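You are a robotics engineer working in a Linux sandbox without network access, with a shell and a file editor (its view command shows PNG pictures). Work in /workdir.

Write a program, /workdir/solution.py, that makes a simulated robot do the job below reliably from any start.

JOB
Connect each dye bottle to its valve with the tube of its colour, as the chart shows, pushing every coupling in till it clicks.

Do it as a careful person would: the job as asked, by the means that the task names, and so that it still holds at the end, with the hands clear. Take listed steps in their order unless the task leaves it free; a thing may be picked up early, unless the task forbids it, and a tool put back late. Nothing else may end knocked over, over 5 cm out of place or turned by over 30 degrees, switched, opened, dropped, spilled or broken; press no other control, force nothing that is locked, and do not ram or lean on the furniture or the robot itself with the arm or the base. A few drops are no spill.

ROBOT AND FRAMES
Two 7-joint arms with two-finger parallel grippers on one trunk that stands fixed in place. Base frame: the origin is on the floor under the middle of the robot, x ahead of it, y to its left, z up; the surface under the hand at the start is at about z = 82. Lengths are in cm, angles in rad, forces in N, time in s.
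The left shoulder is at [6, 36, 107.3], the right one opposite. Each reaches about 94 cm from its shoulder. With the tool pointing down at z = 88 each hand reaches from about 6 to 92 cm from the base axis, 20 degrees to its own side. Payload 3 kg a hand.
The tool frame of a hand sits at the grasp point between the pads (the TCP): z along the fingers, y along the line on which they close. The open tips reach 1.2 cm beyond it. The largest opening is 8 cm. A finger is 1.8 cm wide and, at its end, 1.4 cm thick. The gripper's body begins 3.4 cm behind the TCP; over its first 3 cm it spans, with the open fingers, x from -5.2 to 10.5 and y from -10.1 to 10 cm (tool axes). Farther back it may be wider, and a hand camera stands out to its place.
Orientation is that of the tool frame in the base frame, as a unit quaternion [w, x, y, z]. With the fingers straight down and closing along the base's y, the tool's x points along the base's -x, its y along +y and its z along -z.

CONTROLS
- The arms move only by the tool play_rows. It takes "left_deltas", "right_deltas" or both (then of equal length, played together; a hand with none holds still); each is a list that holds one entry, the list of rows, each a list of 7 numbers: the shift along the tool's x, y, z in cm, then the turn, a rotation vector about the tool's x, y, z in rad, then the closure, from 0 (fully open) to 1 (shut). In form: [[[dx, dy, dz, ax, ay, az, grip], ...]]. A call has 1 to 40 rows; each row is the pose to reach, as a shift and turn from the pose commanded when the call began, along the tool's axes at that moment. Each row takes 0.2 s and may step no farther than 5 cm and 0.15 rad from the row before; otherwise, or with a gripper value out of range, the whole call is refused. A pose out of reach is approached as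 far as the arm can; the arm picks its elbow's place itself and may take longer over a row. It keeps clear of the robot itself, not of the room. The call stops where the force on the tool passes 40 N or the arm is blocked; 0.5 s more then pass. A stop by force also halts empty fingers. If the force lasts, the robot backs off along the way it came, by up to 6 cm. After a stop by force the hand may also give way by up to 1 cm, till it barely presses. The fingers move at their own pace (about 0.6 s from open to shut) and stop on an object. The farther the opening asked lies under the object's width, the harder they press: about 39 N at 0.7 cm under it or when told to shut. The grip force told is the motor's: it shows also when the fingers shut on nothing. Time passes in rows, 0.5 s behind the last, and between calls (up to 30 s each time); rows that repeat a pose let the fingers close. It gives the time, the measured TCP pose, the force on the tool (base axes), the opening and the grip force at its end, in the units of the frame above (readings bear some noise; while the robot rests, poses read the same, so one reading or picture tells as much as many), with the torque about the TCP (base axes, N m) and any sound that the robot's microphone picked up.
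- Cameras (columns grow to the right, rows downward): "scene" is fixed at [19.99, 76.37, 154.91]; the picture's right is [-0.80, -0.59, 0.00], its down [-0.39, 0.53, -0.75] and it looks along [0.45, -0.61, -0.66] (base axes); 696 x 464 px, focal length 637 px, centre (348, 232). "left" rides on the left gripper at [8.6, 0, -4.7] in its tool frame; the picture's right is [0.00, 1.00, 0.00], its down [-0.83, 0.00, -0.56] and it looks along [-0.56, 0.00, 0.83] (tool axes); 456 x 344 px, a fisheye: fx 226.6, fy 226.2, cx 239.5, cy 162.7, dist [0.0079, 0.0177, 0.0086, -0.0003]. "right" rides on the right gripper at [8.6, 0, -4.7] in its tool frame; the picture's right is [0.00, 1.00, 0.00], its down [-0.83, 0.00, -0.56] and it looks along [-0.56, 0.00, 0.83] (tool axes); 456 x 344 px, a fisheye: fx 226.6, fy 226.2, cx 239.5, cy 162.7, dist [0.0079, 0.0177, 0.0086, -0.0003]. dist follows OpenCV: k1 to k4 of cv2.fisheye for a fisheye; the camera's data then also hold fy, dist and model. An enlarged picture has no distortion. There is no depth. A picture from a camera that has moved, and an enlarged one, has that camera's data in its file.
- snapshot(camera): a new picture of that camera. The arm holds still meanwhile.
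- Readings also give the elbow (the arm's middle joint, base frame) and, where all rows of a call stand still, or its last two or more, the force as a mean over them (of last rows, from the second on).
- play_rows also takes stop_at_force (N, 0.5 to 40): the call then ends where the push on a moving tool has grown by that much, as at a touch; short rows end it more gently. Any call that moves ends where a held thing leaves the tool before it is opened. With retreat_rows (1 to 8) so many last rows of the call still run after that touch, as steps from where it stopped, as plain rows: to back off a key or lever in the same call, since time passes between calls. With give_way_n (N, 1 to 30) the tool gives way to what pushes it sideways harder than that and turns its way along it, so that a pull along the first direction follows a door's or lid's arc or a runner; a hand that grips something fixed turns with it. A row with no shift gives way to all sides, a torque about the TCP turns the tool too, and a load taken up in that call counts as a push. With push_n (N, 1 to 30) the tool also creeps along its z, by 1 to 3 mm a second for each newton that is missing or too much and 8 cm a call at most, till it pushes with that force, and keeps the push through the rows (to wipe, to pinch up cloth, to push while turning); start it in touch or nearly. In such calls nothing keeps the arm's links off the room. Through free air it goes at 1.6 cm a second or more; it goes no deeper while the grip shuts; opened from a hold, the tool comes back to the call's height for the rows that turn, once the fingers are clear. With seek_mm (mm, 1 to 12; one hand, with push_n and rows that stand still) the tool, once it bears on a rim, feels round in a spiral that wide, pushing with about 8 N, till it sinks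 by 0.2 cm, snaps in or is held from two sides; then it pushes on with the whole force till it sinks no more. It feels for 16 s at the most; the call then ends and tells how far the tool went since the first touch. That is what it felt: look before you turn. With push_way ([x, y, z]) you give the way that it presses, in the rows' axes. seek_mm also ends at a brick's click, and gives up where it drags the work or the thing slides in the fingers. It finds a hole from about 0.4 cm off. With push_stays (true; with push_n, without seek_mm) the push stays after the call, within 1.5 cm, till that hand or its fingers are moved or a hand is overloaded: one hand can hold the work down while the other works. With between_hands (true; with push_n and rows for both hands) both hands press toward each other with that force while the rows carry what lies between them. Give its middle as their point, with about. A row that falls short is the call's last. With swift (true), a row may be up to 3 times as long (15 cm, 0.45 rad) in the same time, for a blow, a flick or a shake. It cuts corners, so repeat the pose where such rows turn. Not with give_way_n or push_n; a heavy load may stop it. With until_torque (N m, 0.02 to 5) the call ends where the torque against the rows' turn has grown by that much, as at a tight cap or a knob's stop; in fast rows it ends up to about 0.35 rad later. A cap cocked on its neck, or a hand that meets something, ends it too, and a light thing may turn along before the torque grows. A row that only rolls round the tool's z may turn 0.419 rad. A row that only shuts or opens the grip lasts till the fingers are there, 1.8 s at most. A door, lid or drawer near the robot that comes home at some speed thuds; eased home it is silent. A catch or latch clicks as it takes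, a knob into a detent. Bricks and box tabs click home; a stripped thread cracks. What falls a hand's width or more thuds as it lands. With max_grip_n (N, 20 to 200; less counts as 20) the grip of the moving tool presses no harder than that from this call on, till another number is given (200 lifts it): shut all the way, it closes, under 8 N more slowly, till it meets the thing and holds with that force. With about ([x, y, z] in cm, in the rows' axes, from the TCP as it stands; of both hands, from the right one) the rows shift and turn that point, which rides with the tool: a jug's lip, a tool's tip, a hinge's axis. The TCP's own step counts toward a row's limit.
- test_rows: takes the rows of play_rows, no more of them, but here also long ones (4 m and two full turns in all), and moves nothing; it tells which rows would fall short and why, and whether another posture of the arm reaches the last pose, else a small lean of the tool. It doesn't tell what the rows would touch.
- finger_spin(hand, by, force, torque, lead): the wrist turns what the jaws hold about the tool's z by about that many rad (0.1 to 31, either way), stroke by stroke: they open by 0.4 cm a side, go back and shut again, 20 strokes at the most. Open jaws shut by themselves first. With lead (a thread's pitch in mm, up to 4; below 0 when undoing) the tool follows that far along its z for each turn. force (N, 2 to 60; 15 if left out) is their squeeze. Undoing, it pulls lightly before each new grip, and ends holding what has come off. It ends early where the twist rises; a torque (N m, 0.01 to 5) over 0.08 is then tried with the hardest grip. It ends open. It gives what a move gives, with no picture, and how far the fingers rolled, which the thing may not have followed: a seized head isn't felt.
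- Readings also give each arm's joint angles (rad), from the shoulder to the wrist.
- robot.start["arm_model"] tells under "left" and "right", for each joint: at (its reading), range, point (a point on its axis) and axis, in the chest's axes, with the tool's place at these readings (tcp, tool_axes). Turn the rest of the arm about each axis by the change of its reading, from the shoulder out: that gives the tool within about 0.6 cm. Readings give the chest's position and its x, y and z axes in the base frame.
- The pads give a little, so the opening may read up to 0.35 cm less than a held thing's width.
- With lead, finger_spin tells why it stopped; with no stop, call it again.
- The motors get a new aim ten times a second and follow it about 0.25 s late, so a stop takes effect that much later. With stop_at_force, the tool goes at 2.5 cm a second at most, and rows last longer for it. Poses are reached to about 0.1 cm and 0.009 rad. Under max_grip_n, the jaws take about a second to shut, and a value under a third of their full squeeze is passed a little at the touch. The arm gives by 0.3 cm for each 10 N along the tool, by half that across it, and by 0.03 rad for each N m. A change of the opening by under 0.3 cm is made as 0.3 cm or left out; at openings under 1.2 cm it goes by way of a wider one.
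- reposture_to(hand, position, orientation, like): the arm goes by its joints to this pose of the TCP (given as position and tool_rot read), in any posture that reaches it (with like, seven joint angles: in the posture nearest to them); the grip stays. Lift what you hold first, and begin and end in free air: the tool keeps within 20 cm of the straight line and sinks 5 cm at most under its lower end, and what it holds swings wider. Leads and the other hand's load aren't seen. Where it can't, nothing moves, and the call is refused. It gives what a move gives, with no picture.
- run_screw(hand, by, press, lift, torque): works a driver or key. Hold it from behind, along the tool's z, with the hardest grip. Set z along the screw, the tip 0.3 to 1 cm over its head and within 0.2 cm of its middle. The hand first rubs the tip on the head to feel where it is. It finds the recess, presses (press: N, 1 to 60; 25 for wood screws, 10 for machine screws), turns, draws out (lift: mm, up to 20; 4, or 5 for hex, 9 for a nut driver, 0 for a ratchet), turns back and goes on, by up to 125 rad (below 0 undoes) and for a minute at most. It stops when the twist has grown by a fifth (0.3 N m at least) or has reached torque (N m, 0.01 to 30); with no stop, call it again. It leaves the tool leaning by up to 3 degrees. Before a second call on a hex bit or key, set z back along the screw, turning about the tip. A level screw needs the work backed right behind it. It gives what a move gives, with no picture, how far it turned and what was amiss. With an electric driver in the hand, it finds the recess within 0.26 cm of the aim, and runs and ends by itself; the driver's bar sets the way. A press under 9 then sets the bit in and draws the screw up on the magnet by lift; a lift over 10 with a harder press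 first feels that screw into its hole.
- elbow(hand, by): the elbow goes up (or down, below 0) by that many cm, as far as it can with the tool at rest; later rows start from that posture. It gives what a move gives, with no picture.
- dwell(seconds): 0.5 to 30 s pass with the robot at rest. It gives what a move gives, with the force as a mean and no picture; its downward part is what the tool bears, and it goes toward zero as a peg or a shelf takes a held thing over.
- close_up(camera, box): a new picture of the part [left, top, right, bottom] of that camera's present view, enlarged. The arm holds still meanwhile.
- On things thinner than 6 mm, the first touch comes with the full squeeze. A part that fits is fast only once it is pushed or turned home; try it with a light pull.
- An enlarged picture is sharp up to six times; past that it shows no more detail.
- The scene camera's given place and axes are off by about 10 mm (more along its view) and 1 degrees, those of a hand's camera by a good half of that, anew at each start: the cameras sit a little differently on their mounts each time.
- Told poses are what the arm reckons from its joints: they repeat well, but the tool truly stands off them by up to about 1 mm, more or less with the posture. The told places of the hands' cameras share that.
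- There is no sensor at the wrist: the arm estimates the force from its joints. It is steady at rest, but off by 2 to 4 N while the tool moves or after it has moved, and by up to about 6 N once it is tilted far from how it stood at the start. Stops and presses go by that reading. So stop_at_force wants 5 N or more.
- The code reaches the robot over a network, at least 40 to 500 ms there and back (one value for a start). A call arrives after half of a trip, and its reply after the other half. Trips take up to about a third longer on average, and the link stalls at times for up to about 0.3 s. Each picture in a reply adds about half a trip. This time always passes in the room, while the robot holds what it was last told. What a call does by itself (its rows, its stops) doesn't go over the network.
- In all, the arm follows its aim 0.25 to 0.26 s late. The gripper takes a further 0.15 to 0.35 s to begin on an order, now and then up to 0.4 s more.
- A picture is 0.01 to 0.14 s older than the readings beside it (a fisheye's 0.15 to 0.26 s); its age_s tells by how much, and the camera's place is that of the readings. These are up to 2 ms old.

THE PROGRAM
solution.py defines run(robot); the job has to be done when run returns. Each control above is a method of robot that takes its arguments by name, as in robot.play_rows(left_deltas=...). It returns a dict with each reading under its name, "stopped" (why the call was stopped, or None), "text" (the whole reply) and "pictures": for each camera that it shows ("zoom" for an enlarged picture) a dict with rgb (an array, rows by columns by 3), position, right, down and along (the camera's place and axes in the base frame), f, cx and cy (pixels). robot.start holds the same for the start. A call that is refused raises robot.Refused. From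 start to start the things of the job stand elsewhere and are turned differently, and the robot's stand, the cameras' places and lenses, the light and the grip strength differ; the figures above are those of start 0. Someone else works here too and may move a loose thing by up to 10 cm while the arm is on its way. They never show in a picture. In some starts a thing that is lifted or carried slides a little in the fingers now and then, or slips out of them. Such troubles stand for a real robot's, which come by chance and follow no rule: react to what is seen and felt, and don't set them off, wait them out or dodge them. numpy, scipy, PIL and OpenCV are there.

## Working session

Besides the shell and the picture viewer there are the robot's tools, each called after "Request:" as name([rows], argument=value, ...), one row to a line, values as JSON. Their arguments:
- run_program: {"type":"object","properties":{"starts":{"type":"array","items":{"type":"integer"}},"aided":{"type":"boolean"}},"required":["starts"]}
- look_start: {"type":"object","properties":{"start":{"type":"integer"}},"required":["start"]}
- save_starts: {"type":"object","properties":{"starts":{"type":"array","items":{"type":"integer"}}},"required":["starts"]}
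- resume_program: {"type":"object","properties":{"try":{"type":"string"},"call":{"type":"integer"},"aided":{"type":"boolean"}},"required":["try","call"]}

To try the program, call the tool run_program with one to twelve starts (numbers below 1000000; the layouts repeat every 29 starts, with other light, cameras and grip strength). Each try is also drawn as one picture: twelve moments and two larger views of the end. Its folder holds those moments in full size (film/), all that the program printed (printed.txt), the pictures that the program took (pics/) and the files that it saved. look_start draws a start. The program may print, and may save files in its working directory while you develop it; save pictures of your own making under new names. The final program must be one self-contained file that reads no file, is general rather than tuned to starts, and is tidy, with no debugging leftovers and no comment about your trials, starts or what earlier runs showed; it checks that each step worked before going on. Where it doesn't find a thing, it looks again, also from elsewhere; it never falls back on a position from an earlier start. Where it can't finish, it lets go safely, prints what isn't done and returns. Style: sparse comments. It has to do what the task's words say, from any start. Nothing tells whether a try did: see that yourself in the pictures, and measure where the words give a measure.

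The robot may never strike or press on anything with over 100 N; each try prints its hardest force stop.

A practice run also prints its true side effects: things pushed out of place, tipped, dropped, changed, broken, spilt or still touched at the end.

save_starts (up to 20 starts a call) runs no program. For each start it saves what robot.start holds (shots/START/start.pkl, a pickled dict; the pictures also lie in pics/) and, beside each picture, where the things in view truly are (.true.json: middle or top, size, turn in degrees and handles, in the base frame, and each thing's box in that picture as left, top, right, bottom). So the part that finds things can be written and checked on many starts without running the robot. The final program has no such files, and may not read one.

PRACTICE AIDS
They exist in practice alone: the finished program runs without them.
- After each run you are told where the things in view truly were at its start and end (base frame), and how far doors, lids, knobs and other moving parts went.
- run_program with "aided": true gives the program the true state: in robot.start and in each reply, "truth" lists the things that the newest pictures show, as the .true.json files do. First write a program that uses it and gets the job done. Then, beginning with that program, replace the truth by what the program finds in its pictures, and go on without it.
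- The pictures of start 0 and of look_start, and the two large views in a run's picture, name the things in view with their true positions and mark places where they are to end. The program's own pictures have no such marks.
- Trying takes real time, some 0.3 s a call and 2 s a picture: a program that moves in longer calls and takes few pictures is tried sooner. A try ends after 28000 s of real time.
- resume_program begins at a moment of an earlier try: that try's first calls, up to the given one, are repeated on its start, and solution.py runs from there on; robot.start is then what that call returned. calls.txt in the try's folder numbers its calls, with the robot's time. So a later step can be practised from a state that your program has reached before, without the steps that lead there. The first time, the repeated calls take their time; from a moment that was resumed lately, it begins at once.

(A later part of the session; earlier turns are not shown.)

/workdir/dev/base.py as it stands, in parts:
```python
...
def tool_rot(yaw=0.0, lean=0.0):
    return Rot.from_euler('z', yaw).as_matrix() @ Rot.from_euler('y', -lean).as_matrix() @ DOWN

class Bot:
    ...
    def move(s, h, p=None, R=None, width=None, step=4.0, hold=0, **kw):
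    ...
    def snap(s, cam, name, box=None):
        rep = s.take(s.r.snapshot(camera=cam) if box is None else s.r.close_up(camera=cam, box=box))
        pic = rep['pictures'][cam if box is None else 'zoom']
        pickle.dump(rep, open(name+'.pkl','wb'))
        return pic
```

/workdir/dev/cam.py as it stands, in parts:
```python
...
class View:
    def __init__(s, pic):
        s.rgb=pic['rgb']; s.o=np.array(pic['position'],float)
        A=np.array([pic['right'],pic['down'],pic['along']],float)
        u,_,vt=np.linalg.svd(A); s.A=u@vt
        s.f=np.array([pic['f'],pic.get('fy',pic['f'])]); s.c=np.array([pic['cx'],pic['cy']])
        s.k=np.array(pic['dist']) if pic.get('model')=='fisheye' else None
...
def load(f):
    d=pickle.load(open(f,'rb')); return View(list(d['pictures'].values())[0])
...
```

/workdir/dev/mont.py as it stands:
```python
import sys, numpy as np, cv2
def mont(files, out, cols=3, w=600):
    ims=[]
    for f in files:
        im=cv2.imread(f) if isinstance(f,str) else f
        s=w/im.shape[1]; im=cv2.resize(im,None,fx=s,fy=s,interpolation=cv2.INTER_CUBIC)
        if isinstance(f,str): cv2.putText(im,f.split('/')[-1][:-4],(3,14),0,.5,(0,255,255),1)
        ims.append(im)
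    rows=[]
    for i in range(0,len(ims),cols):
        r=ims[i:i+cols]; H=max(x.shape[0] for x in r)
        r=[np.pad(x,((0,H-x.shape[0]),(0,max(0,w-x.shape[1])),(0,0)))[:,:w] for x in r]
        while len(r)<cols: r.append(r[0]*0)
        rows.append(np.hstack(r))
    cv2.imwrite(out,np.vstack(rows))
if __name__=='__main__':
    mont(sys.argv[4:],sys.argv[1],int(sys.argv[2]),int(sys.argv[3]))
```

```bash
cd /workdir; cat > dev/vis.py <<'EOF'
import numpy as np, cv2
from scipy.optimize import least_squares
from scipy.spatial.transform import Rotation as Rot

BENCH = 82.0
PITCH = 4.2
VALVE_HEIGHT = 2.35
BOTTLE_ROW = np.array([8.3, 0.0, 6.05])
UP = np.array([0.0, 0.0, 1.0])


def unit_vector(v):
    return v / (np.linalg.norm(v, axis=-1, keepdims=True) + 1e-12)


def about_z(angle):
    return Rot.from_rotvec([0, 0, angle]).as_matrix()


class View:
    """A picture with its camera; `mount` corrects the told place (turn, shift; camera axes)."""

    def __init__(self, picture, mount=None):
        self.rgb = picture["rgb"]
        u, _, vt = np.linalg.svd(np.array([picture[k] for k in ("right", "down", "along")], float))
        self.told_axes, self.told_place = u @ vt, np.array(picture["position"], float)
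        self.f = np.array([picture["f"], picture.get("fy", picture["f"])], float)
        self.c = np.array([picture["cx"], picture["cy"]], float)
        self.k = np.array(picture["dist"], float) if picture.get("model") == "fisheye" else None
        self.set_mount(np.zeros(6) if mount is None else mount)

    def set_mount(self, mount):
        self.axes = Rot.from_rotvec(mount[:3]).as_matrix() @ self.told_axes
        self.place = self.told_place + mount[3:] @ self.told_axes

    def _stretch(self, t):
        t2, k = t * t, self.k
        return 1 + t2 * (k[0] + t2 * (k[1] + t2 * (k[2] + t2 * k[3])))

    def project(self, points):
        q = (np.asarray(points, float) - self.place) @ self.axes.T
        if self.k is None:
            return q[..., :2] / np.maximum(q[..., 2:], 1e-3) * self.f + self.c
        r = np.hypot(q[..., 0], q[..., 1]) + 1e-9
        t = np.arctan2(r, q[..., 2])
        return q[..., :2] * (t * self._stretch(t) / r)[..., None] * self.f + self.c

    def ray(self, pixels):
        m = (np.asarray(pixels, float) - self.c) / self.f
        if self.k is None:
            return unit_vector(np.concatenate([m, np.ones_like(m[..., :1])], -1) @ self.axes)
        d = np.linalg.norm(m, axis=-1) + 1e-9
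        t = d
        for _ in range(12):
            t = d / self._stretch(t)
        return np.concatenate([m * (np.sin(t) / d)[..., None], np.cos(t)[..., None]], -1) @ self.axes

    def on_level(self, pixels, z):
        r = self.ray(pixels)
        return self.place + r * ((z - self.place[2]) / np.minimum(r[..., 2], -1e-3))[..., None]

    def inside(self, pixels, margin=0):
        h, w = self.rgb.shape[:2]
        return ((pixels >= margin) & (pixels <= [w - 1 - margin, h - 1 - margin])).all(-1)

    def sample(self, points, image=None, order=cv2.INTER_LINEAR):
        """The picture at an array (rows, columns, 3) of points in the room."""
        uv = self.project(points).astype(np.float32)
        return cv2.remap(self.rgb if image is None else image, uv[..., 0], uv[..., 1], order)


def patch_points(centre, across, down, half_w, half_h, step):
    s = np.arange(-round(half_w / step), round(half_w / step) + 1) * step
    t = np.arange(-round(half_h / step), round(half_h / step) + 1) * step
    return centre + s[None, :, None] * across + t[:, None, None] * down


class Unit:
    """The dosing unit. Its axes: x into the sockets, y to the left; origin amid the valve faces."""

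    def __init__(self, origin, yaw, bottle_row=BOTTLE_ROW, pitch=PITCH):
        self.origin, self.yaw, self.axes = np.array(origin, float), float(yaw), about_z(yaw)
        row = np.outer((2.5 - np.arange(6)) * pitch, [0, 1, 0])
        self.sockets = self.world(np.vstack([row, row + bottle_row]))

    def world(self, local):
        return self.origin + np.asarray(local, float) @ self.axes.T

    def local(self, point):
        return (np.asarray(point, float) - self.origin) @ self.axes


def find_hole(view, centre, axes, search):
    """The dark bore of a socket near `centre`: its pixel and how well it matches."""
    step, radius = 0.05, 0.6
    if not view.inside(view.project(centre), 6):
        return None, 0.0
    points = patch_points(centre, axes[:, 1], axes[:, 2], search + radius, search + radius, step)
    patch = view.sample(points, order=cv2.INTER_CUBIC).astype(np.float32)
    grey = patch.mean(2)
    n = round(radius / step)
    r = np.hypot(*np.mgrid[-n:n + 1, -n:n + 1]) * step
    template = np.clip((r - 0.25) / 0.2, 0, 1).astype(np.float32)
    score = cv2.matchTemplate(grey, template, cv2.TM_CCOEFF_NORMED, mask=(r <= radius).astype(np.float32))
    score = np.nan_to_num(score, nan=0, posinf=0, neginf=0)
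    i, j = np.unravel_index(score.argmax(), score.shape)
    if not (0 < i < score.shape[0] - 1 and 0 < j < score.shape[1] - 1):
        return None, 0.0
    window = grey[i:i + 2 * n + 1, j:j + 2 * n + 1]
    if window[(r > 0.45) & (r < radius)].mean() - window[r < 0.2].mean() < 15:
        return None, 0.0

    def peak(a, b, c):
        return 0.5 * (a - c) / min(a - 2 * b + c, -1e-9)

    shift = peak(*score[i, j - 1:j + 2]) * axes[:, 1] + peak(*score[i - 1:i + 2, j]) * axes[:, 2]
    return view.project(points[i + n, j + n] + shift * step), float(score[i, j])


def find_holes(view, unit, search, least=0.75):
    found = {}
    for index, centre in enumerate(unit.sockets):
        pixel, score = find_hole(view, centre, unit.axes, search)
        if score > least:
            found[index] = pixel
    return found


def dark_spots(view):
    grey = view.rgb.max(2).astype(np.float32)
    spots = []
    for sigma in (1.2, 2.0):
        inner = cv2.GaussianBlur(grey, (0, 0), sigma)
        response = cv2.GaussianBlur(grey, (0, 0), 1.7 * sigma) - inner
        peaks = (response == cv2.dilate(response, np.ones((5, 5)))) & (response > 5)
        spots += list(np.argwhere(peaks)[:, ::-1])
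    return np.array(spots, float).reshape(-1, 2)


def find_unit(view):
    """The pose at which both rows of sockets match the picture, or None."""
    height = BENCH + VALVE_HEIGHT + BOTTLE_ROW[2]
    points = view.on_level(dark_spots(view), height)[:, :2]
    points = points[np.linalg.norm(points - view.place[:2], axis=1) < 60]
    guesses = []
    for first in points:
        span = first - points
        length = np.linalg.norm(span, axis=1)
        for last in points[(abs(length - 5 * PITCH) < 1.3) & (span[:, 1] > 0.75 * length)]:
            row = np.linspace(first, last, 6)
            miss = np.linalg.norm(row[:, None] - points, axis=2).min(1)
            if (miss < 0.4).sum() >= 5:
                guesses.append((np.minimum(miss, 0.6).sum(), first, last))
    best, best_holes = None, {}
    for _, first, last in sorted(guesses, key=lambda g: g[0])[:40]:
        yaw = np.arctan2(last[0] - first[0], first[1] - last[1])
        unit = Unit(np.append((first + last) / 2, height) - about_z(yaw) @ BOTTLE_ROW, yaw)
        holes = find_holes(view, unit, 0.8, 0.7)
        if len(holes) > len(best_holes):
            best, best_holes = unit, holes
    return (best, best_holes) if len(best_holes) >= 9 else (None, {})
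EOF
cat > /tmp/t.py <<'EOF'
import sys,pickle,time; sys.path.insert(0,'dev')
from vis import *
np.set_printoptions(precision=2,suppress=True,linewidth=150)
def pic(s,n): return list(pickle.load(open(f'runs/006_start{s}/{n}.pkl','rb'))['pictures'].values())[0]
for s in (0,2,13,18,27,24):
    for h in ('right','left'):
        o=[]
        for n in ('ov',0,1,2,3,4,5):
            v=View(pic(s,f'{h}_{n}')); t=time.time(); u,H=find_unit(v)
            o.append(f'{n}:{len(H)}'+(f'{u.origin[:2]}' if u and n in('ov',0) else ''))
        print(s,h,*o,round(time.time()-t,2))
EOF
python3 /tmp/t.py; python3 dev/mont.py pics/m.png 4 456 runs/006_start{13,18}/pics/{010,012,018}_right.png runs/006_start{13,18}/pics/007_left.png
```

```text
0 right ov:0 0:12[59.54  1.83] 1:0 2:0 3:0 4:12 5:0 2.0
0 left ov:0 0:12[60.07  2.28] 1:12 2:0 3:0 4:12 5:0 1.97
2 right ov:0 0:12[66.82 -8.74] 1:0 2:0 3:0 4:0 5:0 1.67
2 left ov:0 0:12[66.75 -8.31] 1:0 2:0 3:0 4:10 5:0 1.8
13 right ov:12[49.09  5.98] 0:12[49.15  6.53] 1:0 2:0 3:0 4:0 5:0 1.52
13 left ov:12[49.27  6.75] 0:12[49.08  6.78] 1:0 2:0 3:0 4:0 5:0 2.35
18 right ov:0 0:0 1:0 2:0 3:0 4:0 5:0 2.63
18 left ov:0 0:0 1:0 2:0 3:0 4:0 5:0 2.03
27 right ov:0 0:0 1:0 2:0 3:0 4:0 5:0 1.46
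27 left ov:0 0:0 1:0 2:0 3:0 4:0 5:0 2.59
24 right ov:9[55.34 -8.15] 0:0 1:0 2:0 3:0 4:0 5:0 2.14
24 left ov:12[54.05 -8.32] 0:10[54.51 -8.16] 1:0 2:0 3:0 4:0 5:0 1.95[ WARN:0@0.022] global loadsave.cpp:275 findDecoder imread_('runs/006_start13/pics/012_right.png'): can't open/read file: check file path/integrity
Traceback (most recent call last):
  File "/workdir/dev/mont.py", line 17, in <module>
    mont(sys.argv[4:],sys.argv[1],int(sys.argv[2]),int(sys.argv[3]))
    ~~~~^^^^^^^^^^^^^^^^^^^^^^^^^^^^^^^^^^^^^^^^^^^^^^^^^^^^^^^^^^^^
  File "/workdir/dev/mont.py", line 6, in mont
    s=w/im.shape[1]; im=cv2.resize(im,None,fx=s,fy=s,interpolation=cv2.INTER_CUBIC)
        ^^^^^^^^
AttributeError: 'NoneType' object has no attribute 'shape'
```

```bash
cd /workdir; cat > dev/show.py <<'EOF'
import sys,pickle,numpy as np,cv2
sys.path.insert(0,'/workdir/dev')
from mont import mont
def pic(f): return list(pickle.load(open(f,'rb'))['pictures'].values())[0]
if __name__=='__main__':
    ims=[]
    for f in sys.argv[3:]:
        im=np.ascontiguousarray(pic(f)['rgb'][::-1,::-1,::-1]); cv2.putText(im,f[5:-4],(3,14),0,.45,(0,255,255),1); ims.append(im)
    mont(ims,'pics/m.png',int(sys.argv[1]),int(sys.argv[2]))
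EOF
python3 dev/show.py 4 456 runs/006_start{18,27}/{right_ov,right_0,right_3,chart}.pkl
```

```text
(no output)
```

View /workdir/pics/m.png

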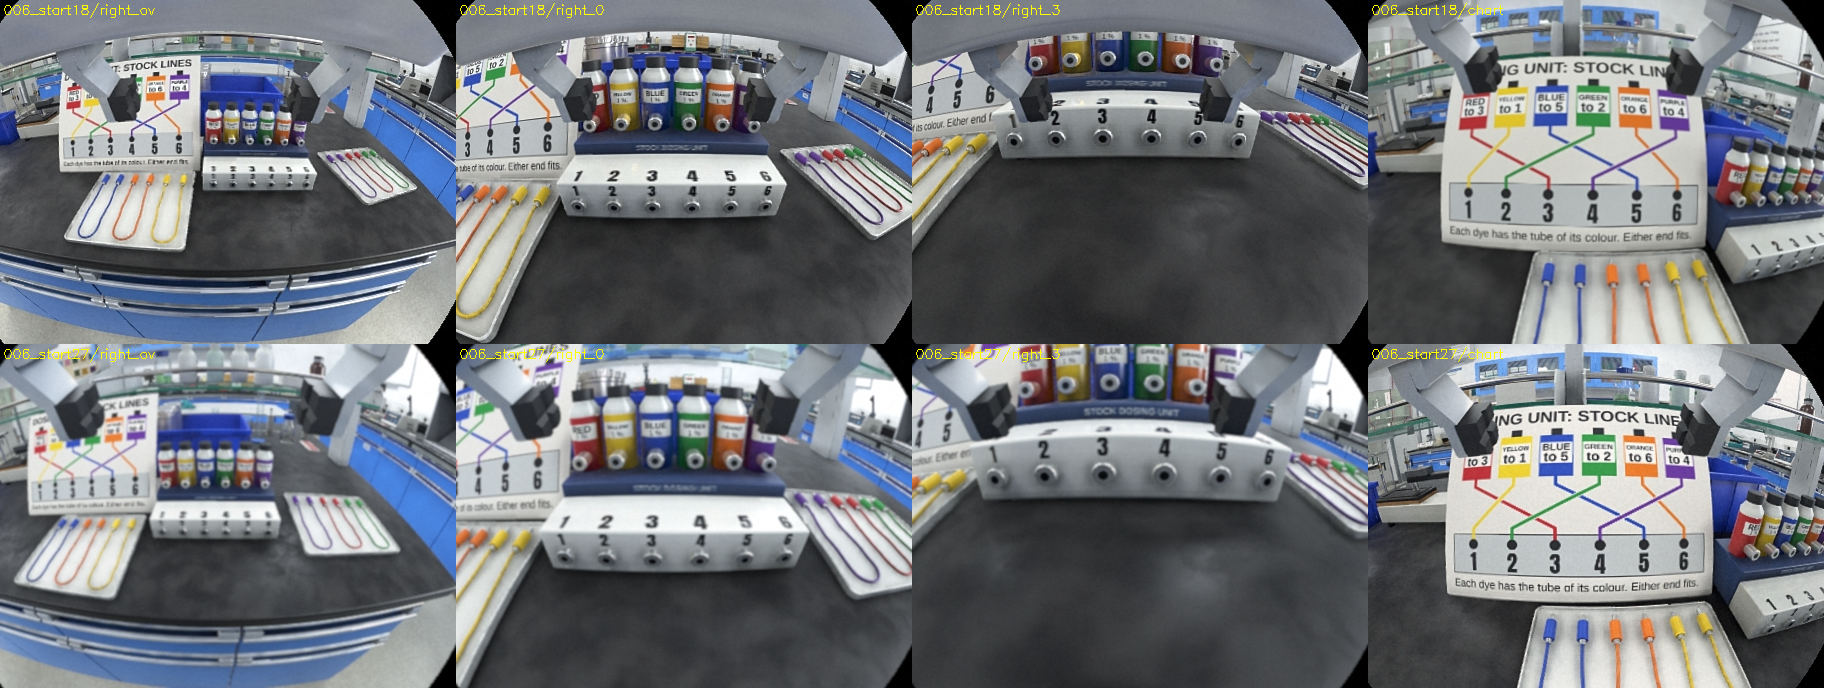

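```bash
cd /workdir; python3 - <<'EOF'
s=open('dev/vis.py').read()
s=s[:s.index('def dark_spots')]
s+='''def balanced(rgb):
    """The picture as floats, scaled so that white things read about 1 in each channel."""
    image = rgb.astype(np.float32)
    top, low = image.max(2), image.min(2)
    pale = (top - low < 0.3 * top) & (top < 250)
    if pale.sum() < 200:
        return image / 220
    bright = pale & (top >= np.percentile(top[pale], 85))
    white = np.median(image[bright], axis=0)
    return image / (white * max(1.0, 170 / white.mean()))


def rough_unit(view):
    """Where the white block with its row of coloured bottles stands, and how well that fits."""
    image = cv2.GaussianBlur(balanced(view.rgb), (0, 0), 1.0)
    top, low = image.max(2), image.min(2)
    white = np.clip((low - 0.4) / 0.25, 0, 1)
    vivid = np.clip(((top - low) / (top + 0.1) - 0.3) / 0.2, 0, 1)
    dark = np.clip((0.55 - top) / 0.15, 0, 1)
    gaps, centres = np.arange(-2, 3) * PITCH, (np.arange(6) - 2.5) * PITCH
    marks = [(white, [(x, y, 2.45) for x in (3.8, 6.3) for y in np.linspace(-12, 12, 9)]),
             (white, [(0.6, y, z) for y in (-12.2, *gaps, 12.2) for z in (-1.5, 1.0)]),
             (dark, [(-1.5, y, -2.35) for y in np.linspace(-12, 12, 9)]),
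             (dark, [(8.3, y, 4.05) for y in gaps]),
             (1 - white, [(x, y, 2.45) for x in (3.8, 6.3) for y in (-14, 14)]),
             (vivid, [(11.0, y + d, 6.8) for y in centres for d in (-1.3, 1.3)]),
             (white, [(10.4, y, 11.2) for y in centres]),
             (dark, [(12.3, y, 13.8) for y in centres])]
    step = 0.5
    floor = patch_points(np.array([65.0, 0, BENCH + VALVE_HEIGHT]), np.eye(3)[1], np.eye(3)[0], 60, 45, step)
    levels = {(n, z): view.sample(floor + z * UP, cue)
              for n, (cue, points) in enumerate(marks) for z in {p[2] for p in points}}
    best = (0.0, None)
    for yaw in np.radians(np.arange(-30, 31, 3)):
        score = np.zeros(floor.shape[:2], np.float32)
        for n, (_, points) in enumerate(marks):
            for point in points:
                shift = np.round(about_z(yaw)[:2] @ point / step).astype(int)
                score += np.roll(levels[n, point[2]], -shift, (0, 1)) / (len(points) * len(marks))
        i, j = np.unravel_index(score.argmax(), score.shape)
        if score[i, j] > best[0]:
            best = (float(score[i, j]), Unit(floor[i, j], yaw))
    return best[1], best[0]
'''
open('dev/vis.py','w').write(s)
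EOF
cat > /tmp/t.py <<'EOF'
import sys,pickle,time; sys.path.insert(0,'dev')
from vis import *
np.set_printoptions(precision=1,suppress=True,linewidth=150)
def pic(s,n): return list(pickle.load(open(f'runs/006_start{s}/{n}.pkl','rb'))['pictures'].values())[0]
for s in (0,2,13,18,27,24):
    for h in ('right','left'):
        o=[]
        for n in ('ov',0,1,4):
            v=View(pic(s,f'{h}_{n}')); t=time.time(); u,sc=rough_unit(v); t=time.time()-t
            H=find_holes(v,u,0.9,0.7)
            o.append(f'{n}:{sc:.2f} {u.origin[:2]} {np.degrees(u.yaw):.0f} n{len(H)} |')
        print(s,h,*o,round(t,2))
for s in range(29):
    d=pickle.load(open(f'shots/{s}/start.pkl','rb')); o=[]
    for c in ('right','scene'):
        u,sc=rough_unit(View(d['pictures'][c])); o.append(f'{c}:{sc:.2f} {u.origin[:2]} {np.degrees(u.yaw):.0f} |')
    print(s,*o, d['right_position'],d['left_position'])
EOF
python3 /tmp/t.py
```

```text
0 right ov:0.85 [59.5  2. ] 0 n12 | 0:0.83 [60.  2.] 0 n12 | 1:0.81 [61.5  1. ] 0 n5 | 4:0.81 [59.5  2.5] 0 n12 | 0.15
0 left ov:0.87 [60.  2.] 3 n11 | 0:0.85 [60.5  2.5] 0 n9 | 1:0.80 [61.   1.5] 0 n9 | 4:0.83 [60.   3.5] -3 n6 | 0.13
2 right ov:0.90 [67.  -9.5] 3 n12 | 0:0.85 [67.5 -9. ] 3 n12 | 1:0.85 [ 67.5 -10. ] 0 n11 | 4:0.82 [ 66.5 -10. ] 6 n4 | 0.14
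2 left ov:0.93 [66.5 -9. ] 3 n10 | 0:0.88 [67.  -9.5] 6 n7 | 1:0.86 [67.  -9.5] 0 n10 | 4:0.89 [66.5 -8.5] 3 n7 | 0.15
13 right ov:0.91 [49.5  6.5] 0 n12 | 0:0.87 [50.   6.5] 3 n10 | 1:0.83 [51.   5.5] 0 n9 | 4:0.89 [49.5  6.5] 0 n10 | 0.13
13 left ov:0.92 [49.5  7. ] 0 n12 | 0:0.91 [49.5  6.5] 3 n12 | 1:0.91 [49.5  6.5] 3 n9 | 4:0.90 [49.5  7. ] 0 n10 | 0.15
18 right ov:0.74 [ 68.  -12.5] 0 n12 | 0:0.76 [ 69.5 -12. ] -3 n8 | 1:0.69 [ 70.  -14.5] 3 n1 | 4:0.71 [ 69.  -12.5] 0 n10 | 0.14
18 left ov:0.91 [ 71.5 -13.5] 0 n9 | 0:0.70 [ 78. -16.] 3 n2 | 1:0.62 [ 68.5 -22. ] 6 n0 | 4:0.84 [ 71.5 -13. ] -3 n5 | 0.13
27 right ov:0.86 [68.5 -3. ] 0 n5 | 0:0.68 [75. -6.] 0 n3 | 1:0.61 [70.5 -2. ] 24 n2 | 4:0.72 [69.5 -3.5] 0 n3 | 0.13
27 left ov:0.88 [67.5 -4.5] 3 n8 | 0:0.80 [69.5 -3.5] 0 n5 | 1:0.73 [71. -4.] -3 n3 | 4:0.90 [68.5 -3.5] -3 n6 | 0.15
24 right ov:0.84 [56.  -8.5] 0 n7 | 0:0.73 [ 59.  -11.5] -3 n1 | 1:0.62 [ 53.  -16.5] 6 n0 | 4:0.82 [56.5 -9. ] 6 n6 | 0.13
24 left ov:0.89 [54.5 -8.5] 0 n6 | 0:0.83 [55. -8.] 0 n5 | 1:0.79 [57.5 -9.5] 0 n5 | 4:0.89 [54.5 -8.5] 0 n5 | 0.13
0 right:0.87 [59.5  2. ] 0 | scene:0.62 [58.5  9. ] 15 | [59.45, -14.06, 117.96] [53.97, 31.09, 110.03]
1 right:0.84 [59.5 -2.5] 0 | scene:0.76 [63.  -5.5] 3 | [59.6, -21.59, 111.93] [56.44, 28.01, 112.08]
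2 right:0.84 [66.  -9.5] 3 | scene:0.71 [ 20.  -23.5] 0 | [51.56, -29.21, 115.92] [52.23, 24.43, 112.86]
3 right:0.89 [64.5 -3.5] 3 | scene:0.82 [64.5 -1. ] 0 | [61.03, -23.37, 113.92] [60.84, 23.47, 118.04]
4 right:0.90 [ 64.  -12.5] 0 | scene:0.86 [ 66.  -13.5] 0 | [53.01, -31.12, 118.49] [60.17, 15.75, 118.6]
5 right:0.75 [49.5  1.5] 3 | scene:0.79 [51. -1.] 0 | [62.93, -16.67, 114.5] [44.98, 27.07, 111.27]
6 right:0.85 [60. -3.] 0 | scene:0.78 [57.  0.] 0 | [48.53, -19.02, 114.79] [55.18, 23.05, 112.66]
7 right:0.89 [59. -9.] 0 | scene:0.78 [65.5 -4.5] 0 | [63.8, -26.0, 110.45] [60.06, 22.73, 112.44]
8 right:0.84 [60.  -9.5] 3 | scene:0.78 [59.  -3.5] 0 | [54.08, -27.76, 120.06] [63.39, 21.84, 111.36]
9 right:0.92 [59.5  7.5] 0 | scene:0.81 [58.5  8. ] 0 | [51.71, -7.4, 116.32] [57.61, 36.72, 119.3]
10 right:0.89 [54.  -7.5] 0 | scene:0.76 [ 59. -13.] 0 | [60.55, -26.9, 115.41] [56.05, 23.8, 111.59]
11 right:0.78 [49.5 -7. ] 3 | scene:0.74 [48.5 -4.5] 0 | [53.81, -30.57, 117.84] [52.77, 15.45, 116.1]
12 right:0.83 [53.  -7.5] 0 | scene:0.83 [55.5 -8. ] 0 | [59.31, -33.74, 118.89] [55.65, 19.58, 111.74]
13 right:0.79 [49.5  6. ] 0 | scene:0.73 [50.   3.5] 0 | [62.27, -12.96, 114.45] [40.16, 36.22, 110.38]
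14 right:0.88 [ 54.5 -13.5] 3 | scene:0.82 [ 57.  -17.5] -3 | [55.09, -34.55, 115.1] [65.28, 16.63, 113.31]
15 right:0.85 [59.  -2.5] 3 | scene:0.80 [60.5 -3.5] 0 | [46.86, -21.97, 117.4] [56.68, 28.69, 115.88]
16 right:0.90 [64.   1.5] 0 | scene:0.69 [67. -2.] 9 | [61.11, -14.3, 119.13] [56.81, 30.62, 115.5]
17 right:0.92 [59.5  1.5] 0 | scene:0.71 [57.  3.] 0 | [59.22, -16.14, 118.85] [48.96, 31.95, 117.4]
18 right:0.77 [ 68.5 -13.5] -3 | scene:0.68 [ 64.5 -18. ] 0 | [55.77, -36.74, 117.9] [57.27, 21.55, 119.68]
19 right:0.85 [55.  -3.5] 0 | scene:0.79 [56.  -8.5] 0 | [49.06, -18.86, 112.53] [48.3, 28.45, 116.29]
20 right:0.88 [69.5 -3.5] 0 | scene:0.75 [63.  3.] -3 | [57.11, -20.71, 119.57] [51.56, 28.02, 114.07]
21 right:0.88 [55. -2.] -3 | scene:0.79 [55. -2.] 0 | [50.41, -15.96, 113.18] [61.65, 24.77, 118.36]
22 right:0.89 [54. -8.] 3 | scene:0.77 [ 49.  -13.5] -3 | [48.95, -22.4, 110.92] [55.09, 26.39, 114.37]
23 right:0.81 [54. -9.] 3 | scene:0.80 [60.  -4.5] 0 | [51.55, -23.16, 118.19] [50.18, 23.68, 110.56]
24 right:0.87 [55. -8.] 0 | scene:0.76 [50.5 -2. ] -3 | [54.21, -27.41, 114.65] [48.45, 21.79, 111.73]
25 right:0.85 [58.5 -4.5] 3 | scene:0.85 [62. -5.] -3 | [51.72, -17.46, 113.9] [54.36, 31.08, 118.0]
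26 right:0.89 [ 53.5 -13.5] 0 | scene:0.85 [56.5 -9.5] 0 | [54.88, -30.32, 117.57] [64.6, 16.64, 110.19]
27 right:0.87 [68. -2.] 0 | scene:0.80 [78.  1.] -9 | [57.29, -17.78, 118.45] [49.55, 27.18, 120.25]
28 right:0.87 [54.   2.5] 0 | scene:0.83 [59. -3.] 0 | [51.92, -13.01, 115.25] [60.46, 33.42, 120.28]
```

```bash
cd /workdir; cat > /tmp/t.py <<'EOF'
import sys,pickle,time; sys.path.insert(0,'dev')
from vis import *
np.set_printoptions(precision=2,suppress=True,linewidth=150)
def pic(s,n): return list(pickle.load(open(f'runs/006_start{s}/{n}.pkl','rb'))['pictures'].values())[0]
def fit(obs,u,m,shape):
    def mk(x): return Unit(x[:3],x[3],BOTTLE_ROW+[x[10],0,x[11]],PITCH+x[12])
    def res(x):
        U=mk(x); r=[]
        for v,H in obs:
            v.set_mount(x[4:10]); idx=list(H)
            if idx: r.append(((v.project(U.sockets[idx])-np.array([H[i] for i in idx]))/0.4).ravel())
        r+= [x[4:7]/0.01,x[7:10]/0.5,[(x[2]-84.35)/0.5],x[10:]/(0.5 if shape else 1e-3)]
        return np.concatenate(r)
    s=least_squares(res,np.r_[u.origin,u.yaw,m,0,0,0],loss='soft_l1')
    return mk(s.x),s.x[4:10],s.x[10:],np.sqrt(np.mean(s.fun**2))*0.4
for s in (0,2,13,18,27,24):
    for h in ('right','left'):
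        V={n:View(pic(s,f'{h}_{n}')) for n in ('ov',4,0,3,5,1,2)}
        u,_=rough_unit(V[4] if s in(2,13,24) else V['ov']); m=np.zeros(6)
        for names,sr in (([4,0],1.3),([4,0,'ov'],0.7),([4,0,'ov',3,5],0.8),(list(V),0.9),(list(V),0.4)):
            obs=[]
            for n in names:
                V[n].set_mount(m); obs.append((V[n],find_holes(V[n],u,sr,0.72)))
            u,m,sh,e=fit(obs,u,m,sr==0.4)
        print(s,h,u.origin,np.round(np.degrees(u.yaw),2),'rot',np.degrees(m[:3]),'t',m[3:],'shape',sh,'e %.2f'%e,[len(H) for v,H in obs])
EOF
python3 /tmp/t.py
```

```text
0 right [59.4   2.02 84.57] -0.06 rot [ 0.14 -0.1  -0.13] t [-0.04  0.32 -0.17] shape [ 0.    0.14 -0.  ] e 0.30 [12, 12, 12, 12, 12, 12, 11]
0 left [59.23  1.99 84.73] 0.1 rot [-0.03  0.07 -0.3 ] t [-0.57  0.1  -0.59] shape [0.01 0.15 0.01] e 0.13 [12, 12, 12, 12, 12, 12, 11]
2 right [65.88 -8.56 84.59] 0.46 rot [ 0.57  0.21 -0.13] t [ 0.29 -0.63 -1.38] shape [-0.01  0.19  0.01] e 0.16 [12, 10, 12, 12, 12, 5, 10]
2 left [65.79 -8.66 84.63] 0.65 rot [ 0.26 -0.05 -0.  ] t [-0.2   0.03 -0.18] shape [0.02 0.16 0.  ] e 0.13 [12, 10, 12, 12, 12, 11, 11]
13 right [49.14  6.9  84.64] -0.14 rot [ 0.65 -0.15 -0.5 ] t [ 0.44 -0.09 -0.89] shape [-0.01  0.15 -0.  ] e 0.16 [12, 10, 12, 11, 12, 11, 11]
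13 left [49.16  6.85 84.62] -0.1 rot [ 0.3   0.44 -0.14] t [ 0.31  0.11 -0.61] shape [-0.    0.14 -0.01] e 0.16 [12, 10, 12, 11, 12, 11, 11]
18 right [ 69.07 -12.95  84.6 ] -0.06 rot [ 1.19 -0.05  0.23] t [-0.07 -0.03 -1.46] shape [-0.    0.17  0.  ] e 0.16 [12, 10, 12, 12, 12, 11, 11]
18 left [ 69.12 -12.94  84.56] -0.0 rot [-0.03  0.17  0.53] t [ 0.05 -0.74  0.09] shape [0.01 0.17 0.01] e 0.12 [12, 12, 12, 10, 12, 12, 12]
27 right [67.54 -3.41 84.63] -0.58 rot [0.86 0.08 0.16] t [-0.68 -0.19  1.91] shape [-0.02  0.19  0.  ] e 0.19 [12, 12, 12, 11, 12, 12, 12]
27 left [67.47 -3.35 84.71] -0.44 rot [ 0.52 -0.08 -0.2 ] t [0.14 0.28 0.86] shape [-0.02  0.17 -0.  ] e 0.12 [12, 12, 12, 12, 12, 11, 11]
24 right [54.32 -8.16 84.44] 0.2 rot [-0.41 -0.76  0.2 ] t [-0.66 -0.19  0.48] shape [-0.02  0.15 -0.  ] e 0.21 [12, 12, 12, 11, 12, 11, 11]
24 left [54.2  -8.07 84.73] -0.01 rot [ 0.03  0.42 -0.13] t [0.37 0.53 0.44] shape [-0.02  0.13 -0.01] e 0.15 [12, 11, 12, 12, 12, 11, 11]
```

```bash
cd /workdir; sed -i 's/VALVE_HEIGHT = 2.35/VALVE_HEIGHT = 2.6/; s/\[8.3, 0.0, 6.05\]/[8.3, 0.0, 6.2]/' dev/vis.py
sed -i "s/^        print('move'.*/        if s.verbose: print('mv',h[0],rep[h+'_position'],'F',rep[h+'_contact_force'],'T',rep[h+'_torque'],'w',rep[h+'_gripper_width'],rep['stopped'] or '',[l for l in rep['text'].split(chr(10)) if not l.startswith(('left','right','chest','time','truth'))] or '')/; s/s.n=0/s.verbose=False/" dev/base.py
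cat > dev/e4.py <<'EOF'
def run(robot):
    b=Bot(robot); h='left'; R=tool_rot(0,0.35)
    b.move('right',[52,-22,100],tool_rot(1.0,0.3))
    def pick(p,R=R):
        b.move(h,np.array(p)+[0,0,6],R,width=3.2,hold=2)
        b.move(h,p,R,hold=2,step=2); b.move(h,width=0,hold=4)
        print('grip',b.st[h+'_gripper_width'],b.st[h+'_grip_force'])
    pick([63.15,19.5,84.05]); b.snap(h,'g0'); b.snap(h,'g0z',[190,170,290,270])
    b.move(h,[61,19.5,90],R); b.move(h,[54,18,90],R); b.move(h,[54,12.5,85.45],R,hold=2)
    b.snap(h,'g1'); b.snap(h,'g1z',[190,170,290,270]); b.snap('right','r1')
    b.verbose=True
    b.move(h,[56,12.5,85.45],R,hold=2)
    for x in np.arange(56.3,58.6,0.25):
        r=b.move(h,[x,12.5,85.45],R,hold=2)
        if r['stopped'] or abs(r[h+'_contact_force'][0])>32: break
    b.snap(h,'g2'); b.snap(h,'g2z',[190,170,290,270]); b.snap('right','r2z',[140,60,340,260])
    b.move(h,width=3,hold=3); b.verbose=False
    b.move(h,[54,12.5,95],R,hold=2); b.snap(h,'g3')
    b.snap('scene','s')
    print([ (t['name'],t['centre'],t.get('yaw'),t.get('tilt')) for t in b.st['truth'] if 'yellow c' in t['name']])
EOF
cat dev/base.py dev/e4.py > solution.py
```

```text
(no output)
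```

Request:
run_program(starts=[0], aided=true)

```text
start 0: the program ran to its end; ended at 31 s after 30 calls; force stops 0; side effects: none; picture: runs/007_start0/film.png
truly, at the start (base frame, cm): red tube middle [65.5, -28.7, 82.8]; red coupling middle [75.4, -32.5, 83.2], turned -122.0 degrees; red coupling middle [73.4, -35.9, 83.2], turned -122.0 degrees; yellow tube middle [53.1, 21.4, 82.8]; yellow coupling middle [63.6, 23.5, 83.2], turned -90.0 degrees; yellow coupling middle [63.6, 19.5, 83.2], turned -90.0 degrees; blue tube middle [53.1, 37.5, 82.8]; blue coupling middle [63.6, 39.5, 83.2], turned -90.0 degrees; blue coupling middle [63.6, 35.5, 83.2], turned -90.0 degrees; green tube middle [61.3, -35.5, 82.8]; green coupling middle [71.3, -39.3, 83.2], turned -122.0 degrees; green coupling middle [69.2, -42.7, 83.2], turned -122.0 degrees; orange tube middle [53.1, 29.4, 82.8]; orange coupling middle [63.6, 31.5, 83.2], turned -90.0 degrees; orange coupling middle [63.6, 27.5, 83.2], turned -90.0 degrees; purple tube middle [69.6, -21.9, 82.8]
truly, at the end (base frame, cm): red tube middle [65.5, -28.7, 82.8]; red coupling middle [75.4, -32.5, 83.2], turned -122.0 degrees; red coupling middle [73.4, -35.9, 83.2], turned -122.0 degrees; yellow tube middle [51.4, 20.1, 82.9]; yellow coupling middle [63.9, 22.6, 83.2], turned -86.0 degrees; yellow coupling middle [58.6, 13.2, 82.7], turned -106.0 degrees; blue tube middle [53.1, 37.5, 82.8]; blue coupling middle [63.6, 39.5, 83.2], turned -90.0 degrees; blue coupling middle [63.6, 35.5, 83.2], turned -90.0 degrees; green tube middle [61.3, -35.5, 82.8]; green coupling middle [71.3, -39.3, 83.2], turned -122.0 degrees; green coupling middle [69.2, -42.7, 83.2], turned -122.0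 degrees; orange tube middle [53.1, 29.4, 82.8]; orange coupling middle [63.6, 31.5, 83.2], turned -90.0 degrees; orange coupling middle [63.6, 27.5, 83.2], turned -90.0 degrees; purple tube middle [69.6, -21.9, 82.8]
grip 1.26 38.5
mv l [56.04, 12.49, 85.52] F [-1.0, -1.5, -1.3] T [0.17, -0.18, 0.21] w 1.25  
mv l [56.28, 12.45, 85.45] F [-0.3, -0.3, -0.1] T [0.08, -0.08, 0.03] w 1.25  
mv l [56.48, 12.52, 85.43] F [-0.3, 0.0, 0.7] T [0.11, -0.05, 0.07] w 1.25  
mv l [56.5, 12.49, 85.39] F [-11.2, 0.4, 2.8] T [0.27, -0.01, 0.27] w 1.25  
mv l [57.02, 12.55, 85.46] F [-12.5, 0.8, 1.5] T [0.08, 0.0, 0.04] w 1.25  
mv l [57.39, 12.5, 85.47] F [-10.9, 0.8, 1.8] T [0.22, 0.1, 0.25] w 1.25  
mv l [57.42, 12.49, 85.43] F [-11.3, 0.9, 2.8] T [0.22, 0.12, 0.24] w 1.25  
mv l [57.82, 12.55, 85.44] F [-12.5, 0.6, 1.8] T [0.38, -0.08, 0.3] w 1.26  
mv l [58.08, 12.55, 85.53] F [-11.8, 2.1, 1.7] T [0.24, 0.02, 0.28] w 1.26  
mv l [58.33, 12.49, 85.4] F [-13.8, 4.2, 1.7] T [0.23, -0.22, 0.26] w 1.27  
mv l [58.5, 12.48, 85.44] F [-13.7, 1.9, 1.4] T [0.3, -0.19, 0.28] w 1.27  
mv l [58.5, 12.5, 85.46] F [-1.6, -0.9, -0.2] T [0.29, -0.27, 0.19] w 2.97  
[('yellow coupling', [63.9, 22.6, 83.2], -86.0, 90), ('yellow coupling', [58.6, 13.2, 82.7], -106.0, 90)]
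```

```bash
cd /workdir; python3 dev/show.py 4 456 runs/007_start0/{g0z,g1z,g2z,r2z,g1,g2,g3,r1}.pkl
```

```text
(no output)
```

View /workdir/pics/m.png

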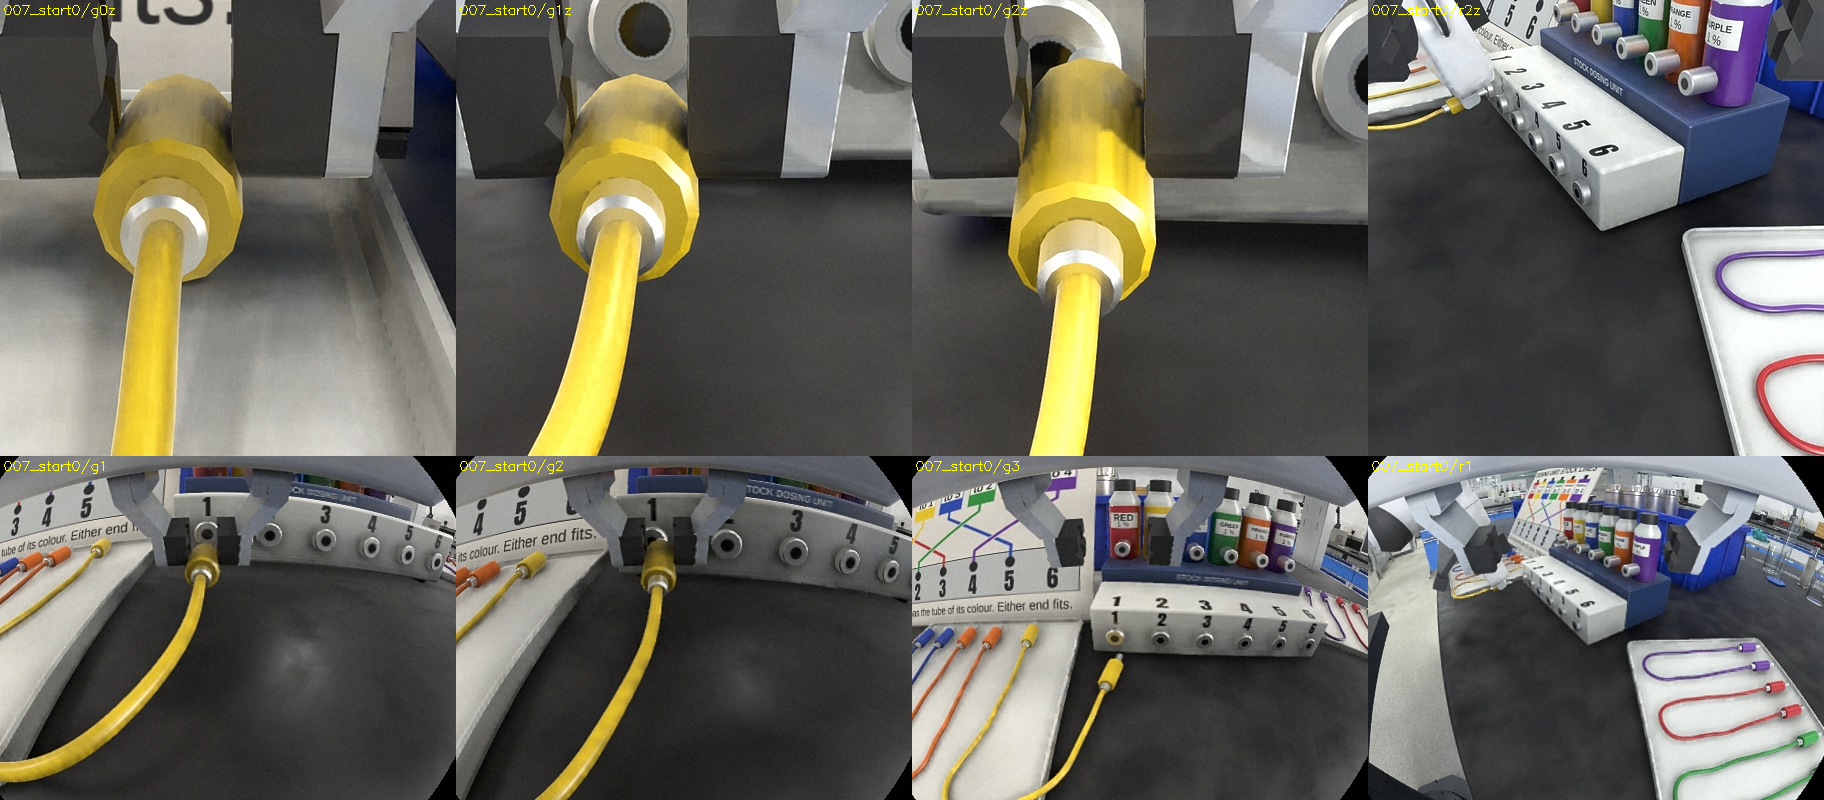

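```bash
cd /workdir; cat > /tmp/t.py <<'EOF'
import sys,pickle,time; sys.path.insert(0,'dev')
from vis import *
np.set_printoptions(precision=3,suppress=True,linewidth=150)
m=np.r_[np.radians([-0.03,0.07,-0.3]),-0.57,0.1,-0.59]
def L(n):
    d=pickle.load(open(f'runs/007_start0/{n}.pkl','rb')); return View(list(d['pictures'].values())[0],m),d
u=Unit([59.23,1.99,84.7],0.001)
for n in ('g1','g2','g3'):
    v,d=L(n); H=find_holes(v,u,1.6,0.7); idx=list(H)
    s=least_squares(lambda x:np.r_[(v.project(Unit(x[:3],x[3]).sockets[idx])-np.array([H[i] for i in idx])).ravel()],np.r_[u.origin,u.yaw],loss='soft_l1')
    print(n,idx,s.x,Unit(s.x[:3],s.x[3]).sockets[0],np.abs(s.fun).max(),d['left_position'])
for n in ('g0z','g1z'):
    v,d=L(n); print(v.f,v.c,v.place,d['left_position'],d['left_tool_rot'])
    F=lambda x,y:np.array([455-x,455-y],float)
    l,r=v.ray(F(94,213)),v.ray(F(242,212)); c=unit_vector(l+r); dist=1.4/np.linalg.norm(l-r); C=v.place+c*dist
    print('rear',C,C-d['left_position'])
    t=v.ray(F(178,74)); T=v.place+t*(C[0]+2.8-v.place[0])/t[0]; print('front top',T,T-C)
    t=v.ray(F(187,32)); print('hole',v.place+t*(59.23-v.place[0])/t[0])
EOF
python3 /tmp/t.py
```

```text
Traceback (most recent call last):
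  File "/tmp/t.py", line 11, in <module>
    print(n,idx,s.x,Unit(s.x[:3],s.x[3]).sockets[0],np.abs(s.fun).max(),d['left_position'])
                                                                        ~^^^^^^^^^^^^^^^^^
KeyError: 'left_position'
```

```bash
cd /workdir; sed -i "s/pickle.dump(rep, open/pickle.dump({**s.st,**rep}, open/" dev/base.py; sed -i "s/,d\['left_position'\],d\['left_tool_rot'\]//; s/,d\['left_position'\])/,list(d))/; s/C-d\['left_position'\]/C-v.told_place/" /tmp/t.py; python3 /tmp/t.py
```

```text
g1 [0, 1, 2, 3, 4, 5] [59.24   1.969 84.725  0.001] [59.234 12.469 84.725] 0.19797846471306002 ['stopped', 'text', 'taken', 'truth', 'pictures']
g2 [1, 2, 3, 4] [60.331  2.515 84.75  -0.074] [61.107 12.986 84.75 ] 0.08783468989255994 ['stopped', 'text', 'taken', 'truth', 'pictures']
g3 [0, 1, 2, 3, 4, 5, 6, 8, 9, 10, 11] [60.319  2.519 84.735 -0.074] [61.096 12.99  84.735] 0.11645796923804141 ['stopped', 'text', 'taken', 'truth', 'pictures']
[933.2 933.2] [225.5 -30.4] [53.11  18.889 86.569]
rear [61.829 19.392 83.493] [ 8.299 -0.058 -2.637]
front top [64.629 19.413 84.135] [2.8   0.021 0.642]
hole [59.23  19.111 85.512]
[933.2 933.2] [225.5 -30.4] [43.944 11.877 87.436]
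rear [52.648 12.484 84.337] [ 8.288  0.034 -2.673]
front top [55.448 12.498 84.968] [2.8   0.014 0.631]
hole [59.23  12.545 84.744]
```

```bash
cd /workdir; sed -n 8,16p runs/007_start0/calls.txt; cat > dev/e5.py <<'EOF'
def run(robot):
    b=Bot(robot); h='left'; R=tool_rot(0,0.35); b.grip[h]=1.0
    print(list(robot.start))
    b.verbose=True
    z=85.45+0.4; y=12.48
    b.move(h,[56,y,z],R,hold=2);b.move(h,[56,y,z],R,hold=2)
    b.snap(h,'g1z',[190,170,290,270])
    for x in np.arange(56.3,58.3,0.2):
        r=b.move(h,[x,y,z],R,hold=2)
        if r['stopped'] or abs(r[h+'_contact_force'][0])>32: break
    b.snap(h,'g2'); b.snap(h,'g2z',[190,170,290,270]); b.snap('right','r2z',[220,150,340,270])
    b.move(h,width=3,hold=3); b.verbose=False
    b.move(h,[54,12.5,95],R,hold=2); b.snap(h,'g3')
    print([ (t['name'],t['centre'],t.get('yaw'),t.get('tilt')) for t in b.st['truth'] if 'yellow c' in t['name']])
EOF
cat dev/base.py dev/e5.py > solution.py
```

```text
8 11.1 s play_rows
9 12.5 s play_rows
10 12.5 s snapshot
11 12.7 s close_up
12 12.8 s snapshot
13 14.0 s play_rows
14 15.2 s play_rows
15 16.6 s play_rows
16 17.8 s play_rows
```

Request:
resume_program(try="007_start0", call=9, aided=true)

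```text
start 0: the program ran to its end; ended at 32 s after 19 calls; force stops 0; side effects: none; picture: runs/008_start0/film.png
truly, at the start (base frame, cm): red tube middle [65.5, -28.7, 82.8]; red coupling middle [75.4, -32.5, 83.2], turned -122.0 degrees; red coupling middle [73.4, -35.9, 83.2], turned -122.0 degrees; yellow tube middle [53.1, 21.4, 82.8]; yellow coupling middle [63.6, 23.5, 83.2], turned -90.0 degrees; yellow coupling middle [63.6, 19.5, 83.2], turned -90.0 degrees; blue tube middle [53.1, 37.5, 82.8]; blue coupling middle [63.6, 39.5, 83.2], turned -90.0 degrees; blue coupling middle [63.6, 35.5, 83.2], turned -90.0 degrees; green tube middle [61.3, -35.5, 82.8]; green coupling middle [71.3, -39.3, 83.2], turned -122.0 degrees; green coupling middle [69.2, -42.7, 83.2], turned -122.0 degrees; orange tube middle [53.1, 29.4, 82.8]; orange coupling middle [63.6, 31.5, 83.2], turned -90.0 degrees; orange coupling middle [63.6, 27.5, 83.2], turned -90.0 degrees; purple tube middle [69.6, -21.9, 82.8]
truly, at the end (base frame, cm): red tube middle [65.5, -28.7, 82.8]; red coupling middle [75.4, -32.5, 83.2], turned -122.0 degrees; red coupling middle [73.4, -35.9, 83.2], turned -122.0 degrees; yellow tube middle [51.3, 19.2, 83.2]; yellow coupling middle [64.0, 22.7, 83.2], turned -85.0 degrees; yellow coupling middle [58.4, 12.7, 84.6], turned -93.0 degrees; blue tube middle [53.1, 37.5, 82.8]; blue coupling middle [63.6, 39.5, 83.2], turned -90.0 degrees; blue coupling middle [63.6, 35.5, 83.2], turned -90.0 degrees; green tube middle [61.3, -35.5, 82.8]; green coupling middle [71.3, -39.3, 83.2], turned -122.0 degrees; green coupling middle [69.2, -42.7, 83.2], turned -122.0 degrees; orange tube middle [53.1, 29.4, 82.8];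 orange coupling middle [63.6, 31.5, 83.2], turned -90.0 degrees; orange coupling middle [63.6, 27.5, 83.2], turned -90.0 degrees; purple tube middle [69.6, -21.9, 82.8]
['stopped', 'text', 'time', 'left_position', 'left_tool_rot', 'left_contact_force', 'left_mean force', 'left_torque', 'left_gripper_width', 'left_grip_force', 'left_joint angles', 'left_elbow', 'right_position', 'right_tool_rot', 'right_contact_force', 'right_mean force', 'right_torque', 'right_gripper_width', 'right_grip_force', 'right_joint angles', 'right_elbow', "left joints allow a turn about the tool's z of", 'chest position', 'chest axes', 'truth', 'pictures', 'arm_model']
mv l [56.06, 12.47, 85.87] F [-1.2, -0.7, -0.1] T [0.14, -0.18, 0.18] w 1.25  
mv l [55.95, 12.4, 85.87] F [-0.7, 0.1, -0.1] T [0.15, -0.25, 0.16] w 1.25  
mv l [56.34, 12.53, 85.88] F [-1.9, -0.7, -1.4] T [-0.03, -0.39, 0.04] w 1.25  
mv l [56.49, 12.51, 85.87] F [-1.2, -0.1, -0.3] T [0.07, -0.22, 0.15] w 1.25  
mv l [56.65, 12.48, 85.88] F [-1.4, 0.4, 0.8] T [0.24, -0.15, 0.21] w 1.25  
mv l [56.81, 12.48, 85.81] F [-4.5, 0.9, 2.2] T [0.32, 0.01, 0.26] w 1.25  
mv l [57.15, 12.47, 85.83] F [-6.1, 2.4, 1.2] T [0.05, -0.15, 0.16] w 1.25  
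mv l [57.18, 12.49, 85.82] F [-6.1, 2.5, 1.8] T [0.08, -0.13, 0.2] w 1.25  
mv l [57.31, 12.47, 85.84] F [-13.8, 2.3, 2.3] T [0.1, -0.04, 0.14] w 1.25  
mv l [57.71, 12.53, 85.84] F [-12.3, 1.7, 2.9] T [0.33, -0.14, 0.21] w 1.25  
mv l [57.87, 12.57, 85.86] F [-13.7, 2.8, 1.9] T [0.19, -0.19, 0.34] w 1.25  
mv l [58.17, 12.57, 85.9] F [-14.5, 5.1, 3.2] T [0.18, -0.28, 0.17] w 1.25  
mv l [58.16, 12.59, 85.91] F [-2.7, -1.3, 0.0] T [0.09, -0.41, 0.07] w 3.05  
[('yellow coupling', [64.0, 22.7, 83.2], -85.0, 90), ('yellow coupling', [58.4, 12.7, 84.6], -93.0, 91)]
```

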